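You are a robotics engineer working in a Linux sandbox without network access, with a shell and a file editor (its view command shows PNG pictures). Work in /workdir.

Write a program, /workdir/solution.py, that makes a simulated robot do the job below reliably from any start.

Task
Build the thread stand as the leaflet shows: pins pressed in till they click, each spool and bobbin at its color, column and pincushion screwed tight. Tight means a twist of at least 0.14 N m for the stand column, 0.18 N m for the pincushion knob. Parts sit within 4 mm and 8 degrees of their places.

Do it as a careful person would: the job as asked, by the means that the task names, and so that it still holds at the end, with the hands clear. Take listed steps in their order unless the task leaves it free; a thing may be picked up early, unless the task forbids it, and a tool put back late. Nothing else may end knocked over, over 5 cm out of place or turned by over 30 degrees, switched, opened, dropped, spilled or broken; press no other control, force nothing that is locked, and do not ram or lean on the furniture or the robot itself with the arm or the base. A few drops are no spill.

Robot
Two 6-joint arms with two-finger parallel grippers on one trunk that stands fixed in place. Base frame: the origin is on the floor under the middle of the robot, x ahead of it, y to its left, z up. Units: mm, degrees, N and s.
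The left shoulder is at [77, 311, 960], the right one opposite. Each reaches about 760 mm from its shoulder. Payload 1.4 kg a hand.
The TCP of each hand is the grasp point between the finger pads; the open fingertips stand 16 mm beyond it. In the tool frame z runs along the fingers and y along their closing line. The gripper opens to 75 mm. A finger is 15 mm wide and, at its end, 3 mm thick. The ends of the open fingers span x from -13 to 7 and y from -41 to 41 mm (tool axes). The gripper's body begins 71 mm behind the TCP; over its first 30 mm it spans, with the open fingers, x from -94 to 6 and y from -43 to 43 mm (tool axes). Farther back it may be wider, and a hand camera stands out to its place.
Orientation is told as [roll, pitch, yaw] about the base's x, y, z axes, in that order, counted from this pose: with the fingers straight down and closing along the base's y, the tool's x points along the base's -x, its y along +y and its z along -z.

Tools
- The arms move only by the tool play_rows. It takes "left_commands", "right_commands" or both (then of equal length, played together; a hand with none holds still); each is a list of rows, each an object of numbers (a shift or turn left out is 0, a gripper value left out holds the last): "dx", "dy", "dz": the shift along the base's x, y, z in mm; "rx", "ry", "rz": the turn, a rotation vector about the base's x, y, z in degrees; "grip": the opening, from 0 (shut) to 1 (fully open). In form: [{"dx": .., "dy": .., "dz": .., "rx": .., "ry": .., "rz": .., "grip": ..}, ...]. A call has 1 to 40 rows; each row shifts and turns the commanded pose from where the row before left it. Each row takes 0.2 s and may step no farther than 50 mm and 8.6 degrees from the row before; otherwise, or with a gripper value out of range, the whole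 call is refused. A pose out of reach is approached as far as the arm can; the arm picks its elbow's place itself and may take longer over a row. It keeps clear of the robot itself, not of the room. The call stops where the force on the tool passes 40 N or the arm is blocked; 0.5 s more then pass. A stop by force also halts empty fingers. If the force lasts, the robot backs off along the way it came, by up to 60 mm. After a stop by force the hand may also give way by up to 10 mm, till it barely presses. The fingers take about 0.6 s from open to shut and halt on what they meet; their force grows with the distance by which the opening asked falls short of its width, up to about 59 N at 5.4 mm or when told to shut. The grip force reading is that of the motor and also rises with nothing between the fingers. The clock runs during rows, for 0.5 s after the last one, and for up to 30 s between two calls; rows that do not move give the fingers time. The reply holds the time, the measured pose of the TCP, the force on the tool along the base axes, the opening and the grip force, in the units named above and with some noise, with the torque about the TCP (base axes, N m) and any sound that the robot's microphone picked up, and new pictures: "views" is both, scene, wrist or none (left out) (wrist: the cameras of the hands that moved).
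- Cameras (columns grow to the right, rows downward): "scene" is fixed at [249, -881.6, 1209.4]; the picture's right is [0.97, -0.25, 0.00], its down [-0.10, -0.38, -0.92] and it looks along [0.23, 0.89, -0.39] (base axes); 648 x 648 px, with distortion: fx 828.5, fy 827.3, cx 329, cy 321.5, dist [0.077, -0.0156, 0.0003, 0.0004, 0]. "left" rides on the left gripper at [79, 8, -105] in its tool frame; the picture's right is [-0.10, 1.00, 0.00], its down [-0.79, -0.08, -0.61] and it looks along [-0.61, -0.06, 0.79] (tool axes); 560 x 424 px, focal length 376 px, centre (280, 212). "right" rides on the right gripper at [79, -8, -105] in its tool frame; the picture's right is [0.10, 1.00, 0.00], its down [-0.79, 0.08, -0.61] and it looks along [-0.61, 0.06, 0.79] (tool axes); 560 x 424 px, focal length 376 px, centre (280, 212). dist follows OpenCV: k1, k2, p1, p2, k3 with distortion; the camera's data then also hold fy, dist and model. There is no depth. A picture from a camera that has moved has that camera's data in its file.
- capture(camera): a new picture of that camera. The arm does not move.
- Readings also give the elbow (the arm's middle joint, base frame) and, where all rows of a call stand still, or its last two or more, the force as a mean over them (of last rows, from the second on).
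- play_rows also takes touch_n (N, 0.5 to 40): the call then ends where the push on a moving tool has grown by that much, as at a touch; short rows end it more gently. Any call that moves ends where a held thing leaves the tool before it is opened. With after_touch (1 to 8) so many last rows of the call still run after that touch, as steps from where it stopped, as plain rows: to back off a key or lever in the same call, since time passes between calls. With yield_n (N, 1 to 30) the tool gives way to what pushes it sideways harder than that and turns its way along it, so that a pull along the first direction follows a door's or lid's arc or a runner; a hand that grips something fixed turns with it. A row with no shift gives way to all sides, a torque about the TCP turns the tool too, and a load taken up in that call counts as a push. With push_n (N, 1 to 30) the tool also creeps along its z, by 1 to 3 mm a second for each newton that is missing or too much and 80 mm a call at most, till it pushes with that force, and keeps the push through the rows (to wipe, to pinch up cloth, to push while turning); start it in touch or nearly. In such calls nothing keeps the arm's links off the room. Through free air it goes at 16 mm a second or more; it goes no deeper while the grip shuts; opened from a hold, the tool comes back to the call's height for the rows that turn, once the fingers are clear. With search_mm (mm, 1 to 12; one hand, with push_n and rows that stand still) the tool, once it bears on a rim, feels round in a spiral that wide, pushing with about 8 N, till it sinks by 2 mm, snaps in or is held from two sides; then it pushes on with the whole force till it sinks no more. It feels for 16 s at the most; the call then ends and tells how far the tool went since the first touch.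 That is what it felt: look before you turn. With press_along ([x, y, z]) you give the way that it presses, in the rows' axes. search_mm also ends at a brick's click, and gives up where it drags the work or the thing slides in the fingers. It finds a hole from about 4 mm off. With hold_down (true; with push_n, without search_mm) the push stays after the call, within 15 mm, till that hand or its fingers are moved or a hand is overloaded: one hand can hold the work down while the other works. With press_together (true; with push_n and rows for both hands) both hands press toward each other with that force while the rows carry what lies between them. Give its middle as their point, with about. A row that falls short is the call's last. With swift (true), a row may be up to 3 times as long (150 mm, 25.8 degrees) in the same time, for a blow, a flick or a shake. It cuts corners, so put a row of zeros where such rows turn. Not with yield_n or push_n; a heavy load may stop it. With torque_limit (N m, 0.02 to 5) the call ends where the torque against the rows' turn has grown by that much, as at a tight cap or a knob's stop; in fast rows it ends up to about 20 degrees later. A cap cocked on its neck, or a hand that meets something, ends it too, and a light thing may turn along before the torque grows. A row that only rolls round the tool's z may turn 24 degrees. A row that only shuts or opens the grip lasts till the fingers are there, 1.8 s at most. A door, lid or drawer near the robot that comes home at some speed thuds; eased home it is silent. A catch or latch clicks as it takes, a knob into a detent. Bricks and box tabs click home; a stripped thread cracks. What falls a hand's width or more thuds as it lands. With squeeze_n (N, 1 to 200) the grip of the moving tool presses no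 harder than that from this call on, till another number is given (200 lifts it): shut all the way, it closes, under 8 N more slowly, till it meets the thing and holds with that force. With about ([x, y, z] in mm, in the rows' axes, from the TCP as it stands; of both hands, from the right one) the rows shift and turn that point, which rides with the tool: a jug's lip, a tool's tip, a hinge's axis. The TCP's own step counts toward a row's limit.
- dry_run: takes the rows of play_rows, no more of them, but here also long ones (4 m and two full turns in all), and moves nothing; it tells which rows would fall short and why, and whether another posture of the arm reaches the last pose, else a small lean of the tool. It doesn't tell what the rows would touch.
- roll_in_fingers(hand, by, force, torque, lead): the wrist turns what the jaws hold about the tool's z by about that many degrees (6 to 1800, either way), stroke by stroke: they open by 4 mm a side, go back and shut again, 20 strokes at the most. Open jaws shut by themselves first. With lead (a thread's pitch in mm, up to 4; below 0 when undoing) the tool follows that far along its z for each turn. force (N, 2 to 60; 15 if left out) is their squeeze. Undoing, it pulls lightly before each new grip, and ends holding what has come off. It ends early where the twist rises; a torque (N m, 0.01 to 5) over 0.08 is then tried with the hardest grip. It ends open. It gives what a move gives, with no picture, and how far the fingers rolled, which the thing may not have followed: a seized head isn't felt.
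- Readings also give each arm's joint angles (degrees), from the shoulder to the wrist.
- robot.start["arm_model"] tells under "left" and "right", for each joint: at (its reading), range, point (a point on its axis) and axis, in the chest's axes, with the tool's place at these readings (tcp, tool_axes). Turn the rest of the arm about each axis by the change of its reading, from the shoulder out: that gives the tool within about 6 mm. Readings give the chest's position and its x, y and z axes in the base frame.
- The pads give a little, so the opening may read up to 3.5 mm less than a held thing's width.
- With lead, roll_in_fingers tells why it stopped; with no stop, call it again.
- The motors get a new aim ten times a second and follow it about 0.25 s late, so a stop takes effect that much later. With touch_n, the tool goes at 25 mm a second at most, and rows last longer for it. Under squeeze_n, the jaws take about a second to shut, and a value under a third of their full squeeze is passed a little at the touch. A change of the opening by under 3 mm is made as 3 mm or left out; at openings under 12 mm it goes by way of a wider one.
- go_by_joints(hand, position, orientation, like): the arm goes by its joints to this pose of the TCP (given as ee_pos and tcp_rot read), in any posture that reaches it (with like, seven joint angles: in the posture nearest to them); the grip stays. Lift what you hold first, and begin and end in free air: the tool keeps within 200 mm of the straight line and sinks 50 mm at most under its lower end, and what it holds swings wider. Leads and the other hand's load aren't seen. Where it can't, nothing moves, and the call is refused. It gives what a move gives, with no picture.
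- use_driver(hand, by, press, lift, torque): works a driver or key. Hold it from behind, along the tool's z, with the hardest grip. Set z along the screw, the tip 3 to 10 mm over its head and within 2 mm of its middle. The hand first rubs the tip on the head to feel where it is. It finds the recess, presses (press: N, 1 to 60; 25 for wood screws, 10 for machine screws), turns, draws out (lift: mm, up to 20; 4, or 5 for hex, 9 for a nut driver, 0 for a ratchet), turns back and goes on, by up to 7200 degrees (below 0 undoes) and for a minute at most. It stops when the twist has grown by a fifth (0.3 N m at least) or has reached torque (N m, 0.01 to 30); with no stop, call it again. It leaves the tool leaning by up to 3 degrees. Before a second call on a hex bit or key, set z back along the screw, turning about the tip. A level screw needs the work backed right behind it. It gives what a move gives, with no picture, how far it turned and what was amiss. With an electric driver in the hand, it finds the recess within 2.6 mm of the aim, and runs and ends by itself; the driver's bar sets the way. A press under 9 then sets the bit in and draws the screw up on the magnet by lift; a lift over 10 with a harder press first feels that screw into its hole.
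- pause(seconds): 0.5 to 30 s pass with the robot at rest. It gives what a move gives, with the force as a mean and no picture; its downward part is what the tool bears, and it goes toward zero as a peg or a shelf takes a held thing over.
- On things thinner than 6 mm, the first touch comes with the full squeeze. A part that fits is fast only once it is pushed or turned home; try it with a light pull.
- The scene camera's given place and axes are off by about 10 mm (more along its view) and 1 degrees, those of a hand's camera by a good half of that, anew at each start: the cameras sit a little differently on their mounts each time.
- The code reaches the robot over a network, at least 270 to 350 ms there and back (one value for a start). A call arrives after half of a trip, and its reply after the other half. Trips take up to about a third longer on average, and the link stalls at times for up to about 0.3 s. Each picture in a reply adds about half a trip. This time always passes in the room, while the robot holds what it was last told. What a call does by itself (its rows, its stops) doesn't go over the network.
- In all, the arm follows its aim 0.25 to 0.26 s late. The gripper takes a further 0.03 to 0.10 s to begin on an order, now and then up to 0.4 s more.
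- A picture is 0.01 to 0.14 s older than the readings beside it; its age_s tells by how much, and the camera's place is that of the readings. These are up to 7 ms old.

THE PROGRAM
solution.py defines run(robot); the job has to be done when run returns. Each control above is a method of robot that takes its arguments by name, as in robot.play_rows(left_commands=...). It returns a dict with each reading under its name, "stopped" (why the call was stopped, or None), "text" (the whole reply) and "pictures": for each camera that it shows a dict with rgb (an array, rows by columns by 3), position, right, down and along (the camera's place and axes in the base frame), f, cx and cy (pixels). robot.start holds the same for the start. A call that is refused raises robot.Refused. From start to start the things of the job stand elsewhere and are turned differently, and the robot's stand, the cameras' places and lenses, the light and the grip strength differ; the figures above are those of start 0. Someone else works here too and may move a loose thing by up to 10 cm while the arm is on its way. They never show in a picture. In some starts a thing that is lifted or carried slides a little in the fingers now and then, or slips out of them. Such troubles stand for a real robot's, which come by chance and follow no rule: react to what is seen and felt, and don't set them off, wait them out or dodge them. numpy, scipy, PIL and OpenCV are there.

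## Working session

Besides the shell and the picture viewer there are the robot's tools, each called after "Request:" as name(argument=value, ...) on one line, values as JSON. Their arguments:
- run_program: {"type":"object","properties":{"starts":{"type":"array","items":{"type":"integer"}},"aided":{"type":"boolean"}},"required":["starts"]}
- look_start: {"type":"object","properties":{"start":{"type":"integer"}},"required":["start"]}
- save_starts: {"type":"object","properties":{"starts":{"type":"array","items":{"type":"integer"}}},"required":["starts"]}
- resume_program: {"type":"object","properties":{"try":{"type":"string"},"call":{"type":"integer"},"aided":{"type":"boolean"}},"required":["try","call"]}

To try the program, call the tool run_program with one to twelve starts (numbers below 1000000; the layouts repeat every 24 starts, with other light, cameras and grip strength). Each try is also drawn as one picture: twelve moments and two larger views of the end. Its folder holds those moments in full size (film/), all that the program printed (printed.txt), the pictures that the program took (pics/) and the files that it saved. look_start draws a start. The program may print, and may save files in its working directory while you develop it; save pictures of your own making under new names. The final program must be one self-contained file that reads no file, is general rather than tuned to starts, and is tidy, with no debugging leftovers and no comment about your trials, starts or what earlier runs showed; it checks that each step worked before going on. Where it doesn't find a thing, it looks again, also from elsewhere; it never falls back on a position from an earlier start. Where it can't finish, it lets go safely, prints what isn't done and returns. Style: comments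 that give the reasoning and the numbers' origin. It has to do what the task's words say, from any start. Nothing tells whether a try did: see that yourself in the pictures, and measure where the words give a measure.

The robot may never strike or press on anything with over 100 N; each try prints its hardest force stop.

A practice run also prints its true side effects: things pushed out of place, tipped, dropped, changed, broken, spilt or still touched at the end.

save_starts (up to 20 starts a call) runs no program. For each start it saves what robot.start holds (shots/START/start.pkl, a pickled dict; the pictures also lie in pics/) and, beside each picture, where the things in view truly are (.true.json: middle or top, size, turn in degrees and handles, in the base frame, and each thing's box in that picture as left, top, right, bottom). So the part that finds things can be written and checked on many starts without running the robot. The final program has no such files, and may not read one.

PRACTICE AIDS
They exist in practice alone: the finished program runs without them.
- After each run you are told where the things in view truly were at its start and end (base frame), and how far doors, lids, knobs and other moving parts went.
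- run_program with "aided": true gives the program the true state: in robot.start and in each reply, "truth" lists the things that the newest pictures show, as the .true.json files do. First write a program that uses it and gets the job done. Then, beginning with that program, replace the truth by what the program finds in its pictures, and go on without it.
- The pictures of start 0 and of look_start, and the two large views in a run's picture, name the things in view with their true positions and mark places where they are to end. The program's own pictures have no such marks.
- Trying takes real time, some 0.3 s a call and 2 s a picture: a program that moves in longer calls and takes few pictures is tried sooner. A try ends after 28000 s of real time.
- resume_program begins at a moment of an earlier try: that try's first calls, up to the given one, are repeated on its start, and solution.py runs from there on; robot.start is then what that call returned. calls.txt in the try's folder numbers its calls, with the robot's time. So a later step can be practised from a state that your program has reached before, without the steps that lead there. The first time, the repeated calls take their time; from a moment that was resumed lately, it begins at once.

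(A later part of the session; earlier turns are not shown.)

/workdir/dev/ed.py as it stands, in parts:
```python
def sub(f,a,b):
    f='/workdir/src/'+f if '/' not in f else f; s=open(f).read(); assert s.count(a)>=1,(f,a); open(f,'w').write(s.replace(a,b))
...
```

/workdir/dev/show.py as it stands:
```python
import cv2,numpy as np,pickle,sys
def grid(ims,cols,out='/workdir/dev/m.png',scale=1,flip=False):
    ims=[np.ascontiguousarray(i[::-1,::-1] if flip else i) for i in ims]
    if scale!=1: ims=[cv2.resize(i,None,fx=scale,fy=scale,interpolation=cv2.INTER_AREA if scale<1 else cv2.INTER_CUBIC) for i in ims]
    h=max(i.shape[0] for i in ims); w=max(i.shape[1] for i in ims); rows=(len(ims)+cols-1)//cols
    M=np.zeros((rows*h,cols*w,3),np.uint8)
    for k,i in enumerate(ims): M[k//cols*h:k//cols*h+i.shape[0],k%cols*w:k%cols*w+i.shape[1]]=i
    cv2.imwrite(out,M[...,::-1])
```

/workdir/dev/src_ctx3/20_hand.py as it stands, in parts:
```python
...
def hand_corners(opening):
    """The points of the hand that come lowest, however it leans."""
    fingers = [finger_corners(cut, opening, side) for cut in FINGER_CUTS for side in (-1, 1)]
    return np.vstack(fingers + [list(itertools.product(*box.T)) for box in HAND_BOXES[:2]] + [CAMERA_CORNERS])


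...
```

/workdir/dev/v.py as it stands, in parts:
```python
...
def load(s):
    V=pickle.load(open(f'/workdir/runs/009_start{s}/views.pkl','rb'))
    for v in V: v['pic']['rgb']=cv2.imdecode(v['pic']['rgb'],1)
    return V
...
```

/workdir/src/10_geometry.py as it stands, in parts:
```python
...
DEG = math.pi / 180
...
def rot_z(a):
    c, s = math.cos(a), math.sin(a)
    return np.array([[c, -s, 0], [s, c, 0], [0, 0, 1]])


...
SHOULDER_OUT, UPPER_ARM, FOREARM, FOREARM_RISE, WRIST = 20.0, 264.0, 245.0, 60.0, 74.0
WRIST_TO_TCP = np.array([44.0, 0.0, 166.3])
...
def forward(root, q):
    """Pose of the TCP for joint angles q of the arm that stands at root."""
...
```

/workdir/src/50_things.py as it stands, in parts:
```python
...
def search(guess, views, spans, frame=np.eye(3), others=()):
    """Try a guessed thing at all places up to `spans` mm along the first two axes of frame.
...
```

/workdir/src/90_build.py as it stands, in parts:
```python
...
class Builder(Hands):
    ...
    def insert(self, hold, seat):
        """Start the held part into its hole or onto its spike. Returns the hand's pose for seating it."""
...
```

```bash
cd /workdir; cat src/90_build.py; cat dev/trace.py
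```

```text
# ---------------------------------------------------------------------------
# Building the stand
# ---------------------------------------------------------------------------

# The leaflet's steps. The pins may go into their holes in any order.
CENTRE = np.zeros(3)
STEPS = [[Seat(COLUMN, CENTRE, 772, 785)],
         [Seat(PIN, SITES[name], 760.5, 772.1) for name in COLOURS],
         *[[Seat(SPOOLS[name], SITES[name], 772.1, 835.5)] for name in COLOURS],
         *[[Seat(BOBBINS[name], SITES[name], 817.1, 835.5)] for name in COLOURS],
         [Seat(THIMBLE, SITES["peg"], 771.5, 785.5)],
         [Seat(DISH, CENTRE, 867, 881.3)],
         [Seat(CUSHION, CENTRE, 870.5, 881.3)]]
# These parts go in only a few mm by their weight; so much shows that they have. For the others it is 4.5.
SHORT_ENTRIES = {PIN: 1.1, COLUMN: 3.0, CUSHION: 2.5}
# The twist that is aimed at, over what free turning reads: about twice what the task
# asks for, since the reading is reckoned from the motors.
TWISTS = {COLUMN: 0.30, CUSHION: 0.35}
# Where a part is tried next if it bears on a rim, along and across the camera's sight (mm).
# Holes take their parts from about 1.4 mm off, and the distance is what is least sure.
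OFFSETS_TO_TRY = [(0, 0), (0, 0), (1.7, 0), (-1.7, 0), (0, 0), (0, 1.5), (0, -1.5), (3.2, 0), (-3.2, 0)]


class Builder(Hands):
    def __init__(self, robot):
        super().__init__(robot)
        # The parts on the base by their seats, and the seats whose parts are fully home.
        self.mounted, self.done = {}, set()
        self.refused = robot.Refused

    def draw_base_near(self):
        """Slide the base by its stud to where both hands can work on it from above."""
        self.find_base()
        place = self.planner.nearer_base()
        shift = place - self.table.base.p
        if norm(shift) < 25:
            return
        stud = self.table.fitted()[0]
        holds = [self.planner.hold(arm, grasp, stud) for arm in self.arms for grasp in grasps_of(STUD)]

        def cost(hold):
            p, R = hold.grasp.hand(hold.thing)
            q = hold.arm.joints_for(p + shift, R)
            return np.inf if q is None else hold.cost + strain(q) + hold.grasp.lean

        hold = min(filter(None, holds), key=cost, default=None)
        if hold is None or cost(hold) == np.inf:
            raise Trouble("the base's stud is out of reach")
        arm, self.grasp = hold.arm, hold.grasp
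        arm.grip(hold.grasp.opening)
        self.sight_base(self.go(arm, arm.joints_for(*hold.grasp.hand(hold.thing, hold.rise))))
        if apart(self.table.base.p, stud.p) > 10:
            raise Trouble("the base is not where it was")
        p, R = hold.grasp.hand(Thing(STUD, at_height(self.table.base.p, stud.p[2]), hold.thing.R))
        arm.line(p, R, 25)
        arm.settle(p, R, within=1.1, point=hold.grasp.pad, tries=6)
        self.close(arm, hold.grasp, STUD)
        try:
            arm.line(p + shift, R, 40, free=False)
        finally:
            self.table.base.p += at_height(arm.pose()[0] - p, 0)
            self.let_go(arm, 45)
        self.find_base()

    # -- Fitting a part

    def hover(self, arm, p, R, point, gap=4, within=0.55, tries=10):
        """Settle a point of the hand a gap short of a pose, on the way that the shoulder alone would take it."""
        slopes = jacobian(arm.q)
        down = unit(slopes[:3, 1] + cross(slopes[3:, 1], R @ point))
        return arm.settle(p + gap * down / down[2], R, within, point, loose=down, tries=tries)

    def aim(self, arm, seat, R, carried=False):
        """Look at the held part and the base. Returns the hand's pose that puts the one on the
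        other's seat, and how far above that it is."""
        view = arm.view()
        held, target = self.sight_held(view, carried), seat.on(self.sight_base(view))
        return *hand_for(held, R, target), held.carried(*view.tool).at(0)[2] - target.at(0)[2]

    def sink_and_look(self, arm, seat, R, way):
        """Returns how far the held part's foot gets below the rim that it is to pass."""
        arm.sink(way, 3.5)
        return seat.entry - seat.foot - self.aim(arm, seat, R)[2]

    def feel_rim(self, arm, seat, p, R):
        """Set the part down beside its hole. That touch tells its distance, which a picture hardly does."""
        travel, things = seat.entry - seat.foot, self.table.fitted()
        p = max((p + travel * UP + side * R[:, 1] for side in (-7.5, 7.5)),
                key=lambda p: self.table.elbow_room(p, R, arm.opening, things, 25))
        arm.line(p + 10 * UP, R, 25, free=False)
        self.hover(arm, p, R, arm.held.at(0), gap=8, within=1.4, tries=4)
        self.bears_at(arm, self.sink_and_look(arm, seat, R, arm.pose()[0][2] - p[2] + 7))
        arm.rise(5)

    def insert(self, hold, seat):
        """Start the held part into its hole or onto its spike. Returns the hand's pose for seating it."""
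        arm, travel = hold.arm, seat.entry - seat.foot
        hold, R, view = self.carry(hold)
        if apart(seat.on(self.sight_base(view)).p, hold.thing.p) > 10:
            hold = self.planner.seated(arm, self.grasp, seat)
            if hold is None:
                raise Trouble("the base has been moved out of reach")
            hold, R, view = self.carry(hold)
        p, R, _ = self.aim(arm, seat, R, carried=True)
        felt, enough = seat.shape in SHORT_ENTRIES, SHORT_ENTRIES.get(seat.shape, 4.5)
        if felt:
            self.feel_rim(arm, seat, p, R)
        for along, sideways in OFFSETS_TO_TRY:
            arm.line(p + (travel + 7) * UP, R, 25, free=False, views="wrist")
            p, R, above = self.aim(arm, seat, R)
            for _ in range(3):
                rim = p + travel * UP + along * unit(at_height(-R[:, 0], 0)) + sideways * R[:, 1]
                if self.hover(arm, rim, R, arm.held.at(0), tries=0) < 0.7:
                    break
                self.hover(arm, rim, R, arm.held.at(0))
                p, R, above = self.aim(arm, seat, R)
            depth = self.sink_and_look(arm, seat, R, above - travel + enough + 3)
            if depth > enough:
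                return self.aim(arm, seat, R)[:2]
            if not felt:
                self.bears_at(arm, depth)
                felt = True
            arm.rise(5)
        raise Trouble(f"the {seat.shape.name} does not go into its place")

    def press(self, arm, p, R, point):
        """Press on at a pose, harder and harder, till a click is heard. Push fits take up to about 25 N."""
        q = arm.joints_for(p, R, spare=4 * DEG)
        if q is None:
            raise Trouble(f"the {arm.side} arm cannot press there")
        arm.clicked = False
        for force in range(3, 28, 3):
            arm.follow([q + arm.press_lead(q, -force * UP)], free=False)
            here, turned = arm.pose()
            if arm.clicked:
                break
            if apart(here + turned @ point, p + R @ point) > 6:
                arm.relax()
                raise Trouble("the hand skids while it presses")
        return arm.clicked

    def press_top(self, seat, height):
        """Press a started pin home with the shut fingers' ends, for when it slides in their grip."""
        holds = [self.planner.seated(arm, Grasp(PIN, lean * DEG, PIN.height, FINGER_APEX[2]), seat)
                 for arm in self.arms for lean in range(0, 25, 6)]
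        hold = min(filter(None, holds), key=lambda hold: hold.cost + 9 * hold.grasp.lean, default=None)
        if hold is None:
            raise Trouble("the pin's top is out of reach")
        arm, self.grasp = hold.arm, hold.grasp
        arm.grip(0)
        base = self.sight_base(self.go(arm, arm.joints_for(*hold.grasp.hand(hold.thing, hold.rise))))
        p, R = hold.grasp.hand(Thing(PIN, seat.on(base).p, hold.thing.R))
        arm.line(p + (height + 8) * UP, R, 25)
        self.hover(arm, p + height * UP, R, hold.grasp.pad, gap=6)
        arm.sink(10, 3)
        self.press(arm, p, R, hold.grasp.pad)
        self.let_go(arm, 30)
        return arm.view()

    def mount(self, hold, seat):
        """Bring the held part as far home as it goes, and let go of it."""
        arm, shape = hold.arm, seat.shape
        p, R = self.insert(hold, seat)
        if shape is PIN:
            self.press(arm, p, R, arm.held.at(0))
        else:
            if arm.pose()[0][2] - p[2] > 12:
                arm.line(p + 3 * UP, R, 25, free=False)
            arm.sink(arm.pose()[0][2] - p[2] + 1, 3 if shape in TWISTS else 2)
        self.mounted[seat] = seat.part()
        self.table.base.shape.parts.append(self.mounted[seat])
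        self.let_go(arm, hold.rise)
        return arm.view()

    # -- Checking

    def height_over(self, seat, view):
        """How far over its seat a picture shows a part on the base; None if it does not show it."""
        base = self.sight_base(view)
        target = seat.on(base)
        others = [base] + [part.carried(base.p, base.R) for part in base.shape.parts if part is not self.mounted[seat]]
        start = max((target.carried(height * UP, np.eye(3)) for height in np.arange(-1, seat.entry - seat.foot + 2)),
                    key=lambda thing: view.agreement(thing.outline(view, others)))
        seen = fit(start, [view], (0.4, 0.4, 1), (2, 2, 1), others=others)
        return seen.p[2] - target.p[2] if seen.support > 0.42 and seen.evidence > 15 else None

    def check(self, seat, views):
        """How far over its seat a part is. It is looked for from several sides before it counts as lost."""
        views, place = list(views), seat.on(self.table.base).p
        arm = views[-1].arm if views else self.nearest_arm(place)
        for index in range(len(views) + 3):
            if index == len(views):
                views.append(self.go(arm, self.planner.viewpoint(arm, place, views, 200)))
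            with contextlib.suppress(Trouble):
                if (height := self.height_over(seat, views[index])) is not None:
                    return height
        self.find_base()
        if apart(seat.on(self.table.base).p, place) > 15:
            return self.check(seat, [])
        self.table.base.shape.parts.remove(self.mounted.pop(seat))
        self.done.discard(seat)
        raise Trouble(f"the {seat.shape.name} is not in its place")

    # -- Threads

    def swing_round(self, arm, pose, axis_point, angles, push=0.0, **options):
        """Turn the hand from a pose about an upright axis, through these angles, pressing down."""
        p, R = pose
        goals = [arm.joints_for(axis_point + rot_z(a) @ (p - axis_point), rot_z(a) @ R, spare=5 * DEG) for a in angles]
        if any(q is None for q in goals):
            raise Trouble(f"the {arm.side} arm cannot turn that far")
        arm.follow([q + arm.press_lead(q, -push * UP) for q in goals], free=False, **options)
        return -arm.reply[arm.side + "_torque"][2] * np.sign(angles[-1] - angles[0])

    def screw(self, seat):
        """Turn a started part down, stroke by stroke, and tighten it.

        The base is held only by its friction on the table, so the hand presses down:
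        lightly while the thread runs free, and hard for the last degrees.
        """
        part = seat.on(self.table.base).carried(4 * UP, np.eye(3))
        hold, sweep = max((self.planner.stroke(arm, part) for arm in self.arms), key=lambda stroke: stroke[1])
        if hold is None:
            raise Trouble(f"no hand can turn the {seat.shape.name}")
        arm, grasp, self.grasp = hold.arm, hold.grasp, hold.grasp
        arm.grip(grasp.opening)
        view = self.go(arm, arm.joints_for(*grasp.hand(hold.thing, hold.rise)))
        free = []
        for stroke in range(int(3600 * DEG / sweep)):
            height = self.height_over(seat, view)
            if height is None:
                raise Trouble(f"the {seat.shape.name} does not show on its stud")
            middle = seat.on(self.table.base).p + max(height, 0) * UP
            if apart(middle, part.p) > 25:
                raise Trouble("the base is not where it was")
            pose = grasp.hand(Thing(seat.shape, middle, hold.thing.R))
            if norm(pose[0] - arm.pose()[0]) > 3:
                arm.line(*pose, 35)
                arm.settle(*pose, within=2.2, point=grasp.pad, tries=4)
            self.close(arm, grasp, seat.shape)
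            # The fingers have drawn the part between them.
            pose = p, R = arm.pose()
            middle = middle - R[:, 1] * ((middle - p) @ R[:, 1])
            turned, tight = 0.0, False
            while turned < sweep - 1e-6 and not tight:
                step = min(sweep - turned, sweep if height > 3 else 33 * DEG)
                twist = self.swing_round(arm, pose, middle, -turned - np.linspace(0, step, int(step / (7 * DEG)) + 2)[1:], 4)
                turned += step
                if free and twist > np.median(free) + 0.13 and height < 4:
                    for more in np.arange(6) * 3 * DEG:
                        twist = self.swing_round(arm, pose, middle, -turned - more + np.array([2, 1, 0]) * DEG, 12)
                        if tight := twist > np.median(free) + TWISTS[seat.shape]:
                            break
                    turned += more
                else:
                    free.append(twist)
            if tight:
                self.let_go(arm, 45)
                return
            arm.relax()
            arm.grip(grasp.opening)
            self.swing_round(arm, grasp.hand(Thing(seat.shape, middle, hold.thing.R)), middle, np.linspace(-turned, 0, int(turned / (7.5 * DEG)) + 2), views="wrist")
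            view = arm.view()
        raise Trouble(f"the {seat.shape.name} does not get tight")

    # -- The job

    def advance(self, seats):
        """One move of a part toward one of some seats, and all that it then takes to get it home."""
        seat, views = next((seat for seat in seats if seat in self.mounted), None), []
        if seat is None:
            thing, views = self.find(seats[0].shape)
            pick, put, seat = self.planner.route(thing, seats)
            self.pick(pick, thing, views)
            if seat is None:
                return self.put(put)
            views = [self.mount(put, seat)]
        height = self.check(seat, views)
        if seat.shape is PIN and not (views and views[0].arm.clicked and height < 4):
            height = self.check(seat, [self.press_top(seat, height)])
        if seat.shape in TWISTS:
            self.screw(seat)
        elif height > 4:
            raise Trouble(f"the {seat.shape.name} is {height:.0f} mm short of its place")
        self.done.add(seat)

    def persist(self, step, *arguments, tries=4):
        """Do a step; after trouble, get the hands clear and try it anew."""
        for _ in range(tries):
            try:
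                if self.planner:
                    self.recover()
                return step(*arguments)
            except (Trouble, self.refused) as trouble:
                print("Trouble:", trouble)
        raise Trouble("too much went wrong")

    def build(self, steps):
        for seats in steps:
            # A part may be set down twice on its way.
            for _ in range(5 * len(seats)):
                if free := [seat for seat in seats if seat not in self.done]:
                    self.persist(self.advance, free, tries=6)
            if not self.done.issuperset(seats):
                raise Trouble(f"the {seats[0].shape.name} did not get to its place")

    def audit(self):
        """Look the whole stand over. The pins are hidden by now, but the spools stand on them."""
        middle = at_height(self.table.base.p, 825)
        views = [view for arm in self.arms for view in self.look_at(arm, middle, 2, 270)]
        for seat in [seat for seat in self.mounted if seat.shape is not PIN]:
            self.check(seat, views)

    def finish(self):
        """Leave the hands empty and clear of everything."""
        for arm in self.arms:
            arm.grip(FULL_OPENING)
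            self.park(arm)


def run(robot):
    builder = Builder(robot)
    try:
        builder.persist(builder.survey)
        builder.persist(builder.draw_base_near)
        for _ in range(2):
            builder.build(STEPS)
            builder.persist(builder.audit)
            if all(builder.done.issuperset(seats) for seats in STEPS):
                break
    except Trouble as trouble:
        print("Giving up:", trouble)
    with contextlib.suppress(Trouble):
        builder.persist(builder.finish)
    missing = [seat.shape.name for seats in STEPS for seat in seats if seat not in builder.done]
    print("Not done: " + ", ".join(missing) if missing else "The thread stand is built.")
import sys,pickle,time,traceback
np.set_printoptions(precision=1,suppress=True,linewidth=200)
class Spy:
    def __init__(s,robot): s.r=robot; s.calls=0; s.pics=0; s.t=robot.start['time_s']; s.start=robot.start; s.Refused=robot.Refused; s.truth={}
    def __getattr__(s,n):
        f=getattr(s.r,n)
        def g(**k):
            r=f(**k); s.calls+=1; s.t=r['time_s']
            if r['pictures']:
                s.pics+=1
                for p in r['pictures'].values(): p['n']=s.pics
            if r['stopped']: say('STOP',r['stopped'])
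            if r.get('heard'): say('heard',r['heard'])
            return r
        return g
SPY=None; REC=None
def say(*a): print('%4.0f c%d p%d'%(SPY.t,SPY.calls,SPY.pics),*a)
def rec(*a): pickle.dump(a,REC); REC.flush()
def pack(t): return None if t is None else (t.shape.name,t.p,t.R,[(x.shape.name,x.p) for x in getattr(t.shape,'parts',[])],t.support,t.evidence)
_vi=View.__init__
def _view_init(self,arm,picture):
    _vi(self,arm,picture); self.n=picture.get('n',0); self.truth=arm.reply.get('truth')
    rec('view',self.n,dict(side=arm.side,motors=arm.motors,command=arm.command,opening=arm.opening,errors=arm.errors,t=SPY.t,truth=self.truth,white=arm.white,held=pack(arm.held),pic={k:picture[k] for k in('f','cx','cy')}))
View.__init__=_view_init
def wrap_(cls,name,after=None,before=None):
    f=getattr(cls,name)
    def g(self,*a,**k):
        c0=time.process_time(); b=before(self,*a,**k) if before else None
        try: r=f(self,*a,**k)
        except Trouble as e: say('!',name,e); raise
        if after: after(self,r,b,time.process_time()-c0,*a,**k)
        return r
    setattr(cls,name,g)
def tl(t): return '%s %s t%.0f s%.2f e%.0f'%(t.shape.name,t.p,angle(t.axis,UP)/DEG,t.support,t.evidence)
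TN={'spool':'embroidery spool','bobbin':'bobbin','dish':'notions dish','thimble':'thimble','pin':'spool pin','column':'stand column','pincushion':'pincushion knob'}
def _base(s,r,b,c,view):
    rec('fit',view.n,'base',pack(r)); say('  base',r.p,'d',r.p-b.p,'yaw%+.1f'%(turn_of(r.R@b.R.T)[2]/DEG),'s%.2f e%.0f'%(r.support,r.evidence))
wrap_(Eyes,'sight_base',_base,lambda s,v:s.table.base)
def _held(s,r,b,c,view,*a,**k):
    t=r.carried(*view.tool); t.support,t.evidence=r.support,r.evidence; rec('fit',view.n,'held',pack(t)); say('  held d',r.p-b.p,'turn',turn_of(swing(b.axis,r.axis))/DEG,'s%.2f e%.0f'%(r.support,r.evidence),'SLID' if view.arm.held is not b else '','w',view.arm.opening)
wrap_(Hands,'sight_held',_held,lambda s,v,*a,**k:v.arm.held)
def _insp(s,r,b,c,guess):
    say('inspect',guess.shape.name,guess.p,'->',tl(r[0]) if r[0] else None,'cpu%.0f'%c)
    for v in r[1]: rec('fit',v.n,'inspect',pack(r[0] or guess))
wrap_(Eyes,'inspect',_insp)
def _refit(s,r,b,c,thing,views):
    if sys._getframe(2).f_code.co_name=='reach': rec('fit',views[-1].n,'reach%d'%len(views),pack(r)); say('  refit',len(views),'d',r.p-thing.p,'s%.2f e%.0f'%(r.support,r.evidence))
wrap_(Eyes,'refit',_refit)
def hl(h): return '%s lean%.0f d%.0f az%.0f c%.1f'%(h.arm.side,h.grasp.lean/DEG,h.grasp.pad[2],math.atan2(*-h.grasp.hand(h.thing)[1][1::-1,0])/DEG,h.cost)
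wrap_(Planner,'route',lambda s,r,b,c,*a:say('route',hl(r[0]),'->',hl(r[1]),r[1].thing.p,'t%.0f'%(angle(r[1].thing.axis,UP)/DEG),'SEAT' if r[2] else 'REST','cpu%.0f'%c))
wrap_(Arm,'settle',lambda s,r,b,c,*a,**k:k.get('tries')!=0 and say('  settle %.1f in %d'%(r,SPY.calls-b)),lambda *a,**k:SPY.calls)
def ft(a): return 'F %s'%np.array(a.reply[a.side+'_contact_force'])
wrap_(Arm,'sink',lambda s,r,b,c,way,force:say('  sink %.1f:'%way,s.pose()[0]-b[0],'in',SPY.calls-b[1],ft(s)),lambda s,*a:(s.pose()[0],SPY.calls))
wrap_(Hands,'close',lambda s,r,b,c,arm,g,sh:say('  close',arm.opening,arm.reply[arm.side+'_grasp_force']))
wrap_(Hands,'put',lambda s,r,b,c,h:say('put',tl(s.table.loose[-1])))
wrap_(Builder,'insert',lambda s,r,b,c,h,seat:say('inserted',seat.shape.name))
def tru(arm):
    if not arm.held or not arm.reply.get('truth'): return ''
    t=arm.held.carried(*arm.pose()); L=[x for x in arm.reply['truth'] if x['name']==TN[t.shape.name.split()[-1]] and norm(x['centre']-t.p)<25]
    return 'bel %.1f true %s t%s'%(t.at(0)[2],L[0]['foot_top_z'][0],L[0]['tilt']) if L else ''
wrap_(Builder,'sink_and_look',lambda s,r,b,c,arm,seat,R,way:say('  depth %.1f'%r,tru(arm)))
wrap_(Hands,'bears_at',lambda s,r,b,c,arm,d:say('  bears',arm.held.shape.name,'%.1f'%d))
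wrap_(Builder,'check',lambda s,r,b,c,seat,v:say('checked',seat.shape.name,'%.1f'%r,'looks',SPY.pics-b),lambda *a:SPY.pics)
wrap_(Builder,'press_top',lambda s,r,b,c,*a:say('pressed top'))
def _sent(s,r,b,c,*a,**k):
    rec('send',SPY.calls,SPY.t,s.side,s.command,s.motors,s.lead.copy(),s.reply[s.side+'_contact_force'],s.reply[s.side+'_torque'],sys._getframe(2).f_code.co_name)
    if sys._getframe(3).f_code.co_name=='press':
        L=sys._getframe(3).f_locals; h,t=s.pose(); say('    push',L['force'],h+t@L['point']-L['p']-L['R']@L['point'],turn_of(t@L['R'].T)/DEG,ft(s))
wrap_(Arm,'send',_sent)
wrap_(Builder,'press',lambda s,r,b,c,arm,*a,**k:say('press',arm.clicked,SPY.calls-b,ft(arm)),lambda *a,**k:SPY.calls)
wrap_(Builder,'height_over',lambda s,r,b,c,seat,v:say('height',seat.shape.name,None if r is None else '%.1f'%r))
wrap_(Builder,'swing_round',lambda s,r,b,c,arm,pose,ax,an,push=0,**k:push and say('  swing %.0f push %d twist %.2f'%(an[-1]/DEG,push,r),ft(arm)))
wrap_(Planner,'stroke',lambda s,r,b,c,*a:say('stroke',r[0] and hl(r[0]),'%.0f'%(r[1]/DEG)))
def _surv(s,r,b,c):
    say('survey cpu%.0f'%c,'base',s.table.base.p,'front',MAP_X[s.table.top].min(),'; '.join('%s %s t%.0f s%.2f'%(t.shape.name,t.p[:2].astype(int),angle(t.axis,UP)/DEG,t.support) for t in s.table.loose if t.support<.5 or angle(t.axis,UP)>.2))
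wrap_(Eyes,'survey',_surv)
wrap_(Calibration,'solve',lambda s,r,b,c:say('calib %.2f'%r,len(s.sightings)))
SEATS=[x for seats in STEPS for x in seats]
def state(s,*a):
    say('=====',*[x[0].shape.name for x in a]); tb=s.table
    rec('state',SPY.calls,dict(mounted=[SEATS.index(x) for x in s.mounted],done=[SEATS.index(x) for x in s.done],arms=[(a.errors,a.command,a.lead,a.white) for a in s.arms],base=pack(tb.base),loose=[pack(t) for t in tb.loose]))
    pickle.dump({k:v for k,v in tb.__dict__.items() if k not in('base','loose')},open('maps.pkl','wb'))
wrap_(Builder,'advance',None,state); wrap_(Builder,'audit',None,state); wrap_(Builder,'draw_base_near',None,state)
def records(d):
    f=open(f'/workdir/runs/{d}/rec.pkl','rb'); o=[]
    while True:
        try: o.append(pickle.load(f))
        except EOFError: return o
ALLSHAPES={s.name:s for s in [STUD,PEG,COLUMN,PIN,THIMBLE,DISH,CUSHION,*SPOOLS.values(),*BOBBINS.values()]}
def unpack(k):
    t=Thing(BaseShape([Thing(ALLSHAPES[n],p,np.eye(3)) for n,p in k[3]]) if k[0]=='base' else ALLSHAPES[k[0]],k[1],k[2]); t.support,t.evidence=k[4:]; return t
def resumed(robot,d,call):
    S=[r[2] for r in records(d) if r[0]=='state' and r[1]==call][-1]; b=Builder(robot)
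    for a,v in zip(b.arms,S['arms']): a.errors,a.command,a.lead,a.white=v
    tb=b.table=Table.__new__(Table); tb.__dict__.update(pickle.load(open(f'/workdir/runs/{d}/maps.pkl','rb')))
    tb.base,tb.loose=unpack(S['base']),[unpack(k) for k in S['loose']]; b.planner=Planner(b.arms,tb)
    b.mounted={SEATS[i]:p for i,p in zip(S['mounted'],tb.base.shape.parts[2:])}; b.done={SEATS[i] for i in S['done']}; return b
def onward(b,steps,limit=3600,tries=3):
    """build, going on past failed steps"""
    for seats in steps:
        sh=seats[0].shape; site=seats[0].site
        if SPY.t>limit: return
        if sh not in(PIN,COLUMN,THIMBLE) and not any(x.shape in(PIN,COLUMN) and apart(x.site,site)<1 for x in b.done): continue
        if 'bobbin' in sh.name and not any('spool' in x.shape.name and apart(x.site,site)<1 for x in b.done): continue
        try:
            for _ in range(4*len(seats)):
                if free:=[x for x in seats if x not in b.done]: b.persist(b.advance,free,tries=tries)
        except Trouble: say('GAVE UP',sh.name)
def dev(f):
    def run(robot):
        global SPY,REC
        SPY=Spy(robot); REC=open('rec.pkl','wb'); sys.stdout=open('out.txt','w',buffering=1); t0=time.time()
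        try: f(SPY)
        except Exception: traceback.print_exc(file=sys.stdout)
        finally: say('END real %.0f cpu %.0f'%(time.time()-t0,time.process_time())); sys.stdout=sys.__stdout__
    return run
run=dev(run)
```

```bash
cd /workdir; cat dev/y1.py dev/sm.py dev/ov.py dev/ed.py; sed -n 1,200p dev/d5.py; python - <<'E'
import pickle,collections,numpy as np
D=pickle.load(open('runs/032_start33/dry.pkl','rb'))
print(len(D)); print(collections.Counter(str(d[3])[:60] if not isinstance(d[3],str) else __import__('re').sub(r'[-\d.]+','N',d[3])[:200] for d in D).most_common(12))
E
```

```text
@dev
def run(robot):
    b=Builder(robot); b.persist(b.survey,tries=2); b.persist(b.draw_base_near,tries=2)
    import os
    if os.getcwd().endswith('start33'):
        rng=np.random.default_rng(0); out=[]
        for arm in b.arms:
            b.park(b.arms[0]); b.park(b.arms[1]); n=0
            while n<500:
                q=rng.uniform(JOINT_LOW,JOINT_HIGH); p,R=forward(arm.root,q)
                if not(220<p[0]<650 and 755<p[2]<1020 and -150<p[1]*arm.sign<600 and R[2,2]<-.25): continue
                n+=1; p0,R0=forward(arm.root,arm.command); rows=[]
                for s in np.linspace(0,1,7)[1:]:
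                    p1,R1=forward(arm.root,arm.command+(q-arm.command)*s); rows.append(dict(zip(ROW_KEYS,np.r_[p1-p0,turn_of(R1@R0.T)/DEG].tolist()))); p0,R0=p1,R1
                try: r=robot.r.dry_run(**{arm.side+'_commands':rows})['text']
                except robot.Refused as e: r='REFUSED '+str(e)
                out.append((arm.side,arm.command,q,r))
        pickle.dump(out,open('dry.pkl','wb')); return
    onward(b,[STEPS[0],STEPS[1][:3],STEPS[2],STEPS[3],STEPS[7],STEPS[8],STEPS[-3],STEPS[-2],STEPS[-1]],1500)
    b.persist(b.audit); b.persist(b.finish)
"""sm.py run: one-line-per-step summary of all its starts"""
import sys,glob,re
for d in sorted(glob.glob(f'/workdir/runs/{sys.argv[1]}*'),key=lambda d:int(d.split('start')[1])):
    L=open(d+'/out.txt').read().split('\n'); o=[]; sinks=0; cur=''
    for i,l in enumerate(L):
        w=l.split()
        if 'Traceback' in l: o.append('CRASH '+' '.join(x.strip() for x in L[i:] if 'Error' in x or 'Trouble' in x)[:150]+' @'+[x.split()[-1] for x in L[i:] if x.startswith('  File')][-1])
        elif l.startswith('Trouble'): o.append('<'+l[9:].replace('the ','')[:60]+' '+L[i-1].split()[2]+'>')
        elif len(w)<4: continue
        elif w[3]=='=====':
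            n=''.join(x[0] for x in w[4:-1])+(w[-1][:3] if w[-1]!='pincushion' else 'cush') if len(w)>4 else 'drag'; o.append('|'+n); sinks=0
        elif w[3]=='inspect' and 'None' in l: o.append('miss')
        elif w[3]=='depth': sinks+=1
        elif w[3]=='GAVE': o.append('GAVEUP')
        elif w[3]=='pressed': o.append('top')
        elif w[3]=='checked' and int(w[-1])>0: o.append('looks'+w[-1])
        elif w[3]=='inserted': sinks-=w[4] in('pin','column','pincushion'); o[-1]+='' if sinks==1 else f'x{sinks}'
        elif w[3]=='put': o.append('put')
        elif w[3]=='STOP': o.append('STOP:'+l.split('STOP')[1][:40])
        elif w[3]=='heard' and 'snap' not in l: o.append('HEARD:'+w[4])
        elif 'SLID' in l: o.append('slid'+w[2])
        elif w[3]=='press': o.append('' if w[4]=='True' else 'noclick')
        elif w[3]=='height' and w[4] not in('column','pincushion') and w[-1]!='None' and abs(float(w[-1]))>1.5: o.append('h='+w[-1]+w[2])
        elif w[3]=='swing' and int(w[6])>6: cur=w[8]
        elif w[3]=='END': o.append(f't{w[0]} cpu{w[-1]}')
        if cur and (len(w)>3 and w[3] in('=====','END')): o.insert(-1,'T'+cur); cur=''
    print(d.split('/')[-1],' '.join(x for x in o if x).replace(' |','|'))
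"""ov.py run 'ids' [cols size crop_mm]: logged views with the fits that were made in them"""
from off import *
def records(d):
    f=open(f'/workdir/runs/{d}/rec.pkl','rb'); o=[]
    while True:
        try: o.append(pickle.load(f))
        except EOFError: return o
ALLSHAPES={s.name:s for s in [STUD,PEG,COLUMN,PIN,THIMBLE,DISH,CUSHION,*SPOOLS.values(),*BOBBINS.values()]}
def unpack(k):
    if k is None: return None
    t=Thing(BaseShape([Thing(ALLSHAPES[n],p,np.eye(3)) for n,p in k[3]]) if k[0]=='base' else ALLSHAPES[k[0]],k[1],k[2]); t.support,t.evidence=k[4:]; return t
class Run:
    def __init__(s,d):
        s.d=glob.glob(f'/workdir/runs/{d}')[0].split('/')[-1]; s.R=records(s.d); s.files=sorted(glob.glob(f'/workdir/runs/{s.d}/pics/*.png'),key=lambda f:int(f.split('/')[-1].split('_')[0]))[3:]
        s.V={r[1]:r[2] for r in s.R if r[0]=='view'}
        class Rb: start=pickle.load(open('/workdir/shots/0/start.pkl','rb'))
        s.arms={h:Arm(Rb,h) for h in('left','right')}
        for v in s.V.values(): s.arms[v['side']].errors=v['errors']
    def view(s,n):
        v=s.V[n]; a=s.arms[v['side']]; a.motors,a.command,a.opening,a.white=v['motors'],v['command'],v['opening'],v['white']; a.held=unpack(v['held'])
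        w=View(a,dict(v['pic'],rgb=cv2.imread(s.files[n-1])[...,::-1].copy())); w.n=n; w.t=v['t']; w.truth=v['truth']; w.held=a.held; return w
    def fits(s,n): return {r[2]:unpack(r[3]) for r in s.R if r[0]=='fit' and r[1]==n}
    def table(s,call=None):
        S=[r[2] for r in s.R if r[0]=='state' and (call is None or r[1]<=call)][-1]; tb=Table.__new__(Table); tb.__dict__.update(pickle.load(open(f'/workdir/runs/{s.d}/maps.pkl','rb')))
        tb.inland=room_in(tb.top); tb.base,tb.loose=unpack(S['base']),[unpack(k) for k in S['loose']]; return tb
    def pic(s,n,size=400,crop=None):
        if n not in s.V: return cv2.resize(cv2.imread(s.files[n-1])[::-1,::-1,::-1],(size,size*424//560),interpolation=cv2.INTER_AREA)
        w=s.view(n); F=s.fits(n); T=list(F.values()); main=[t for k,t in F.items() if k!='base']
        c=(main[0].p if main else w.tool[0],crop) if crop else None
        if crop and 'held' in F: c=(F['held'].at(5),crop)
        im=draw(w,T,crop=c,size=size,others=main)[::-1,::-1].copy()
        if not crop: im=cv2.resize(im,(size,size*424//560),interpolation=cv2.INTER_AREA)
        cv2.putText(im,f"{s.d[:3]}/{s.d.split('start')[1]} p{n} t{w.t:.0f}",(4,16),0,.5,(255,0,255),1); return im
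if __name__=='__main__':
    A=sys.argv[1:]+[None]*3; r=Run(A[0]); grid([r.pic(n,int(A[3] or 400),A[4] and float(A[4])) for n in eval(A[1])],int(A[2] or 4))
def sub(f,a,b):
    f='/workdir/src/'+f if '/' not in f else f; s=open(f).read(); assert s.count(a)>=1,(f,a); open(f,'w').write(s.replace(a,b))
def between(f,a,b,new):
    f='/workdir/src/'+f if '/' not in f else f; s=open(f).read(); i=s.index(a); j=s.index(b,i) if b else len(s); open(f,'w').write(s[:i]+new+s[j:])
from off import *
def seats_for():
    Z=np.zeros(3); o=[[Seat(COLUMN,Z,770,783)],[Seat(PIN,SITES[c],760.5,770.6) for c in COLOURS]]
    o+=[[Seat(SPOOLS[c],SITES[c],770.6,835.5)] for c in COLOURS]+[[Seat(BOBBINS[c],SITES[c],815.6,835.5)] for c in COLOURS]
    return o+[[Seat(THIMBLE,SITES['peg'],770,784)],[Seat(DISH,Z,864,879)],[Seat(CUSHION,Z,867.4,879)]]
for s in eval(sys.argv[1]):
    arms,tb=loadtable(s); P=Planner(list(arms.values()),tb); t0=time.time(); o=[]
    if len(sys.argv)>2: tb.base.p[0]=max(float(sys.argv[2]),MAP_X[tb.top].min()+90)
    for seats in seats_for():
        while seats:
            sh=seats[0].shape; th=[t for t in tb.loose if t.shape is sh]
            if not th: o.append('none:'+sh.name); break
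            th=th[0]
            if sh is THIMBLE and th.axis[2]<-.5: th.R=np.eye(3); th.p[2]+=4
            t1=time.time()
            try: pick,put,seat=P.route(th,seats)
            except Trouble: o.append(f'FAIL {sh.name} t{angle(th.axis,UP)/DEG:.0f} {th.p[:2].astype(int)}'); pick=None; seat=seats[0]
            tb.loose.remove(th)
            if pick: o.append(f"{'' if seat else '*'}{sh.name[0] if ' ' in sh.name else ''}{sh.name.split()[-1][:3]}{pick.arm.side[0].upper()}{pick.grasp.lean/DEG:.0f}:{P.debug:.1f}"+('' if seat else f'(t{angle(put.thing.axis,UP)/DEG:.0f},{time.time()-t1:.0f}s)'))
            if seat: seats.remove(seat); tb.base.shape.parts.append(seat.part())
            else: tb.loose.insert(0,put.thing if put.thing.axis[2]<.7 else resting(sh,put.thing.p,tb.level[cell_of(put.thing.p)]))
    print(s,'%.0fs'%(time.time()-t0),tb.base.p[:2].astype(int),' '.join(o),flush=True)
1000
[('every row is in reach', 919), ("right hand would fall short: row N (row N: the arm would meet the robot's body; short by N mm and N degrees; no clear posture reaches the last pose from here; it does with the tool turned by [N, N, N]", 25), ("left hand would fall short: row N (row N: the arm would meet the robot's body; short by N mm and N degrees; no clear posture reaches the last pose from here; it does with the tool turned by [N, N, N] ", 20), ("left hand would fall short: row N, N (row N: the arm would meet the robot's body; short by N mm and N degrees; no clear posture reaches the last pose from here; it does with the tool turned by [N, N, ", 8), ("left hand would fall short: row N, N (row N: the arm would meet the robot's body; short by N mm and N degrees; no clear posture reaches the last pose from here)", 6), ("right hand would fall short: row N, N (row N: the arm would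 meet the robot's body; short by N mm and N degrees; no clear posture reaches the last pose from here; it does with the tool turned by [N, N,", 5), ("right hand would fall short: row N (row N: the arm would meet the robot's body; short by N mm and N degrees; no clear posture reaches the last pose from here)", 5), ("right hand would fall short: row N, N (row N: the arm would meet the robot's body; short by N mm and N degrees; no clear posture reaches the last pose from here)", 3), ("left hand would fall short: row N (row N: the arm would meet the robot's body; short by N mm and N degrees; no clear posture reaches the last pose from here)", 2), ("left hand would fall short: row N, N (row N: the arm would meet the robot's body; short by N mm and N degrees; another posture of the arm reaches the last pose)", 1), ("left hand would fall short: row N (row N: the arm would meet the robot's body; short by N mm and N degrees; another posture of the arm reaches the last pose)", 1), ("left hand would fall short: row N, N, N (row N: the arm would meet the robot's body; short by N mm and N degrees; no clear posture reaches the last pose from here)", 1)]
```

```bash
cd /workdir; cat dev/off.py | head -70; python - <<'E'
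import sys; sys.path.insert(0,'dev')
from off import *
D=pickle.load(open('runs/032_start33/dry.pkl','rb'))
import re
rows=[]
for side,c,q,t in D:
    sg=1 if side=='left' else -1; root=np.array([60,300*sg,960.]); p,R=forward(root,q)
    w=p-R@WRIST_TO_TCP; fore=q[1]+q[2]-np.pi/2; pitch=fore+q[3]
    w4=w-rot_z(q[0])@np.array([WRIST*np.cos(pitch),0,-WRIST*np.sin(pitch)])
    bad='short' in t
    m=re.search(r'short by ([\d.]+) mm',t)
    C=p+hand_corners(75)@R.T
    rows.append((bad,float(m[1]) if m else 0,p*[1,sg,1],w*[1,sg,1],w4*[1,sg,1],q/DEG*[sg,1,1,1,sg,sg],C[:,0].min()))
B=[r for r in rows if r[0]]
for r in sorted(B,key=lambda r:-r[6])[:45]: print('%.0f'%r[1],r[2].round(),r[3].round(),r[4].round(),r[5].round(),'%.0f'%r[6])
E
```

```text
"""Offline: exec the sources, fake arms/views from the 009 runs."""
import sys,glob,pickle,time; sys.path.insert(0,'/workdir/dev')
for _f in sorted(glob.glob('/workdir/src/*.py')): exec(compile(open(_f).read(),_f,'exec'))
from show import grid
np.set_printoptions(precision=2,suppress=True,linewidth=200)
def draw(view,things,reach=3,crop=None,size=300,others=()):
    im=np.clip(view.image*210,0,255).astype(np.uint8)
    if crop is None: k,o=1,np.zeros(2)
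    else:
        c=view.project(crop[0]); r=crop[1]*view.f/norm(crop[0]-view.eye); k=size/(2*r); o=c-r
        im=cv2.warpAffine(im,np.array([[1/k,0,o[0]],[0,1/k,o[1]]]),(size,size),flags=cv2.INTER_CUBIC|cv2.WARP_INVERSE_MAP)
    for t in things:
        ol=t.outline(view,others)
        if len(ol[0])==0: continue
        seen,found,n,px=view.edges(ol,reach); uv=view.project(ol[0])
        for a,b,s,f in zip((uv-o)*k,(px-o)*k,seen,found):
            if s: cv2.circle(im,tuple(int(x*16) for x in a),12 if crop else 8,(0,255,0) if f>.5 and norm(a-b)/k<1 else (255,0,0),-1,cv2.LINE_AA,4)
    return im
def load9(s):
    import v as _v
    V=_v.load(s)
    class Rb: start=V[0]['r']
    arms={h:Arm(Rb,h) for h in('left','right')}; views=[]
    for v in V:
        a=arms[v['h']]; a.read(v['r']); a.command=v['qc']; w=View(a,v['pic']); w.tag=v['tag']; w.truth=v['r']['truth']; views+=[w]*int(v['q'][2]>.6 and not(s==9 and v is V[16]))
    return arms,views
def calibrate(arms,views,verbose=False):
    C=Calibration(list(arms.values()))
    for a in arms.values(): C.add_fingers([w for w in views if w.arm is a])
    C.solve(); [w.place() for w in views]
    ok=[C.add(w) for w in views]; m=C.solve(); [w.place() for w in views]
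    if verbose: print(''.join('x' if o else '.' for o in ok),'miss %.2f'%m)
    return C
def loadrun(d,final=True):
    """Views of a dev run; with final, all get the arm's last calibration."""
    L=pickle.load(open(f'/workdir/runs/{d}/views.pkl','rb')); st=pickle.load(open('/workdir/shots/0/start.pkl','rb'))
    class Rb: start=st
    arms={h:Arm(Rb,h) for h in('left','right')}; views=[]
    for v in L: arms[v['side']].errors=v['errors']
    last={h:a.errors for h,a in arms.items()}
    for i,v in enumerate(L):
        a=arms[v['side']]; a.motors,a.command,a.opening=v['motors'],v['command'],v['opening']; a.errors=last[v['side']] if final else v['errors']
        w=View(a,dict(v['pic'],rgb=cv2.imdecode(v['pic']['rgb'],1))); w.tag=v.get('tag'); w.truth=v['truth']; w.t=v['t']; w.index=i; w.rec=v; views.append(w)
    return arms,views
def survey(s):
    """Survey views of a layout, calibrated, with all truths."""
    d=glob.glob(f'/workdir/runs/02[78]_start{s}'); d=sorted(d)[-1].split('/')[-1]
    arms,views=loadrun(d); S=pickle.load(open(f'/workdir/runs/{d}/state.pkl','rb'))
    for h,a in arms.items(): a.errors=S['arms'][h][0].copy(); a.errors[17]+=1.5
    for w in views: w.place()
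    base=Thing(BASE,*S['things']['base'][1:]); base.p[2]+=1.5; T={}
    from alltruth import ALL
    for t in ALL[s]+[t for w in views for t in w.truth]: T[(t['name'],tuple(t['centre']))]=t
    T=list(T.values()); shift=at_height(base.p-np.array([t for t in T if 'base' in t['name']][0]['centre']),0)
    for t in T: t['p']=np.array(t['centre'])+shift
    return arms,views,base,T
LAYOUTS=[s for s in range(24) if s!=18]
SHAPES={s.name:s for s in [COLUMN,PIN,THIMBLE,DISH,CUSHION,*SPOOLS.values(),*BOBBINS.values()]}
def loadtable(s):
    D=pickle.load(open(f'/workdir/dev/things{s}.pkl','rb')); tb=Table.__new__(Table); tb.__dict__.update(D['maps'])
    tb.base=Thing(BaseShape([Thing(STUD,at_height(UP,16.5),np.eye(3)),Thing(PEG,at_height(SITES['peg'],17),np.eye(3))]),*D['base']); tb.loose=[Thing(SHAPES[n],p,R) for n,p,R in D['things']]
    class Rb: start=pickle.load(open('/workdir/shots/0/start.pkl','rb'))
    arms={h:Arm(Rb,h) for h in('left','right')}
    for h,a in arms.items(): a.errors=D['errors'][h]
    return arms,tb
def mapim(tb,k=3):
    im=np.zeros(MAP_X.shape+(3,),np.uint8); im[tb.top]=150; im[tb.bare]=220; im[tb.level>750]=(200,160,90); im[(tb.level>750)&tb.bare]=(235,205,150); im[tb.relief>770]=(150,80,30); im[(MAP_X>tb.easel)&tb.top]-=40
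    im=cv2.resize(im,None,fx=k,fy=k,interpolation=cv2.INTER_NEAREST)
    for t in tb.things():
        col={'red':(255,0,0),'yellow':(220,200,0),'green':(0,160,0),'blue':(0,0,255),'purple':(150,0,200),'dish':(0,170,170),'pincushion':(255,80,170),'base':(200,120,60)}.get(t.shape.name.split()[0],(0,0,0))
15 [274. 427. 855.] [251. 279. 939.] [ 209.  284. 1000.] [ -6.   3. 163. -21.  67. -12.] 149
14 [310. 248. 792.] [249. 302. 943.] [ 204.  302. 1001.] [  1.   1. 165. -23. -19.  -1.] 145
7 [257. 437. 835.] [271. 303. 942.] [ 249.  303. 1013.] [  1.   6. 154.   3.  58. -18.] 142
28 [231. 120. 804.] [285. 253. 899.] [272. 255. 972.] [-12.  22. 149.  -2. -61.  10.] 138
8 [299. 215. 767.] [242. 313. 897.] [204. 310. 960.] [  4.  19. 166. -37. -25. -53.] 133
35 [252. 280. 804.] [229. 361. 954.] [ 219.  357. 1027.] [ 20.  -2. 157.  17. -42.  54.] 129
8 [268. 253. 893.] [231. 395. 982.] [ 244.  402. 1055.] [ 29.   1. 145.  46. -70.  67.] 128
28 [267.  35. 868.] [230. 161. 978.] [ 181.  201. 1016.] [-39.  -1. 161. -38. -19. -29.] 127
23 [ 290. -133.  761.] [229.   6. 841.] [195.  66. 869.] [-60.  53. 132. -73.   8. -68.] 127
32 [223. 180. 840.] [207. 284. 976.] [ 176.  287. 1043.] [ -6. -21. 165.  11. -47.  43.] 123
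11 [257. 444. 816.] [238. 344. 955.] [ 198.  334. 1016.] [ 14.  -5. 164. -13.  32.   7.] 119
12 [238.  33. 768.] [251. -13. 933.] [ 256.  -21. 1006.] [-59.  38. 106.  44.  17. -55.] 112
9 [268. 295. 831.] [211. 189. 953.] [ 201.  196. 1026.] [-36.  -0. 156.  15.  53. -30.] 109
11 [255. 285. 784.] [203. 398. 902.] [220. 410. 973.] [  35.   19.  154.   23.  -32. -108.] 103
7 [232. 485. 791.] [230. 322. 844.] [179. 315. 898.] [  7.  51. 167. -81.  58.  63.] 100
41 [240. 197. 784.] [208. 352. 851.] [190. 346. 922.] [ 19.  37. 166. -38. -63. -27.] 95
28 [306. 315. 767.] [206. 404. 875.] [169. 377. 933.] [ 35.  32. 168. -58. -48. -12.] 92
11 [273. 504. 779.] [201. 485. 935.] [175. 451. 995.] [ 53.  12. 155. -22. -14.  -8.] 91
22 [226. 380. 883.] [ 204.  376. 1054.] [ 179.  363. 1123.] [ 28. -29. 148.  39.  -2.  -2.] 90
86 [261.  18. 775.] [194.  19. 934.] [ 185.   37. 1005.] [-64.  25. 129.  10.  34. -69.] 90
23 [253. 232. 866.] [198. 348. 981.] [ 168.  337. 1048.] [ 19. -23. 165.  13. -57.  32.] 89
4 [222. 298. 876.] [180. 143. 936.] [216.  96. 982.] [-53.  25. 139.  69.  34.  75.] 87
17 [285. 272. 820.] [198. 143. 894.] [195. 147. 968.] [-49.  22. 152.   3.  67. -10.] 87
25 [246. 282. 940.] [ 186.  355. 1084.] [ 156.  342. 1150.] [ 23. -39. 146.  46. -29. -14.] 78
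12 [281. 403. 805.] [185. 500. 910.] [183. 497. 984.] [ 58.  21. 145.  11. -60.  32.] 75
7 [252. 287. 806.] [170. 438. 821.] [205. 482. 869.] [ 51.  52. 141.  36. -59. -42.] 65
5 [267. 178. 854.] [178.  52. 931.] [194.  19. 995.] [-64.  30. 124.  56.  40.  55.] 62
2 [ 234.  375. 1001.] [ 172.  282. 1131.] [ 127.  289. 1190.] [ -9. -49. 140.  51.  41. -13.] 61
55 [ 267. -149.  826.] [ 177. -133.  972.] [ 168.  -99. 1036.] [-75.  41.  92.  18.  37. -33.] 58
9 [345. 498. 767.] [192. 492. 845.] [158. 443. 889.] [ 56.  48. 156. -77. -31. -81.] 56
33 [305. -65. 865.] [ 170. -123.  955.] [ 171. -125. 1028.] [-75.  47.  83.  51.  72. -65.] 53
4 [249. 365. 973.] [ 164.  251. 1070.] [ 128.  268. 1132.] [-25. -48. 153.  43.  67. -51.] 53
18 [242. 317. 894.] [ 166.  381. 1035.] [ 141.  362. 1102.] [ 37. -38. 157.  36. -29. -26.] 51
12 [239. 330. 860.] [154. 193. 921.] [158. 188. 994.] [-49.   5. 164.  16.  73. -24.] 49
8 [227. 340. 894.] [ 155.  269. 1033.] [ 114.  282. 1093.] [-18. -55. 163.  36.  30.  11.] 48
64 [277.  73. 791.] [166.  20. 911.] [160.  37. 983.] [-69.  28. 133.   6.  55. -30.] 47
38 [295. -29. 889.] [162.  11. 990.] [ 145.   60. 1043.] [-71.  12. 136. -13.  55. -72.] 45
33 [226. 285. 863.] [152. 376. 989.] [ 135.  362. 1059.] [ 39. -33. 166.  30. -52.  30.] 44
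15 [267. 142. 858.] [156.  90. 979.] [ 147.  108. 1050.] [-66.   2. 146.  17.  57. -41.] 43
24 [249. 353. 905.] [ 161.  326. 1051.] [ 110.  313. 1102.] [ 14. -57. 161.  30.   8. -26.] 43
25 [237. 254. 778.] [153. 130. 862.] [171.  97. 926.] [-61.  37. 145.  29.  65. -66.] 43
12 [240. 218. 993.] [ 152.  353. 1054.] [ 104.  325. 1103.] [ 30. -57. 161.  27. -67. -27.] 43
34 [308.  89. 761.] [165.  -6. 767.] [178. -44. 829.] [-71.  67. 103.  42.  70.  42.] 42
66 [281. -83. 773.] [ 157. -174.  851.] [ 164. -205.  918.] [-78.  80.  45.  81.  68. -58.] 41
34 [225. 336. 788.] [144. 435. 903.] [145. 437. 977.] [ 58.  14. 162.   6. -55.  34.] 35
```

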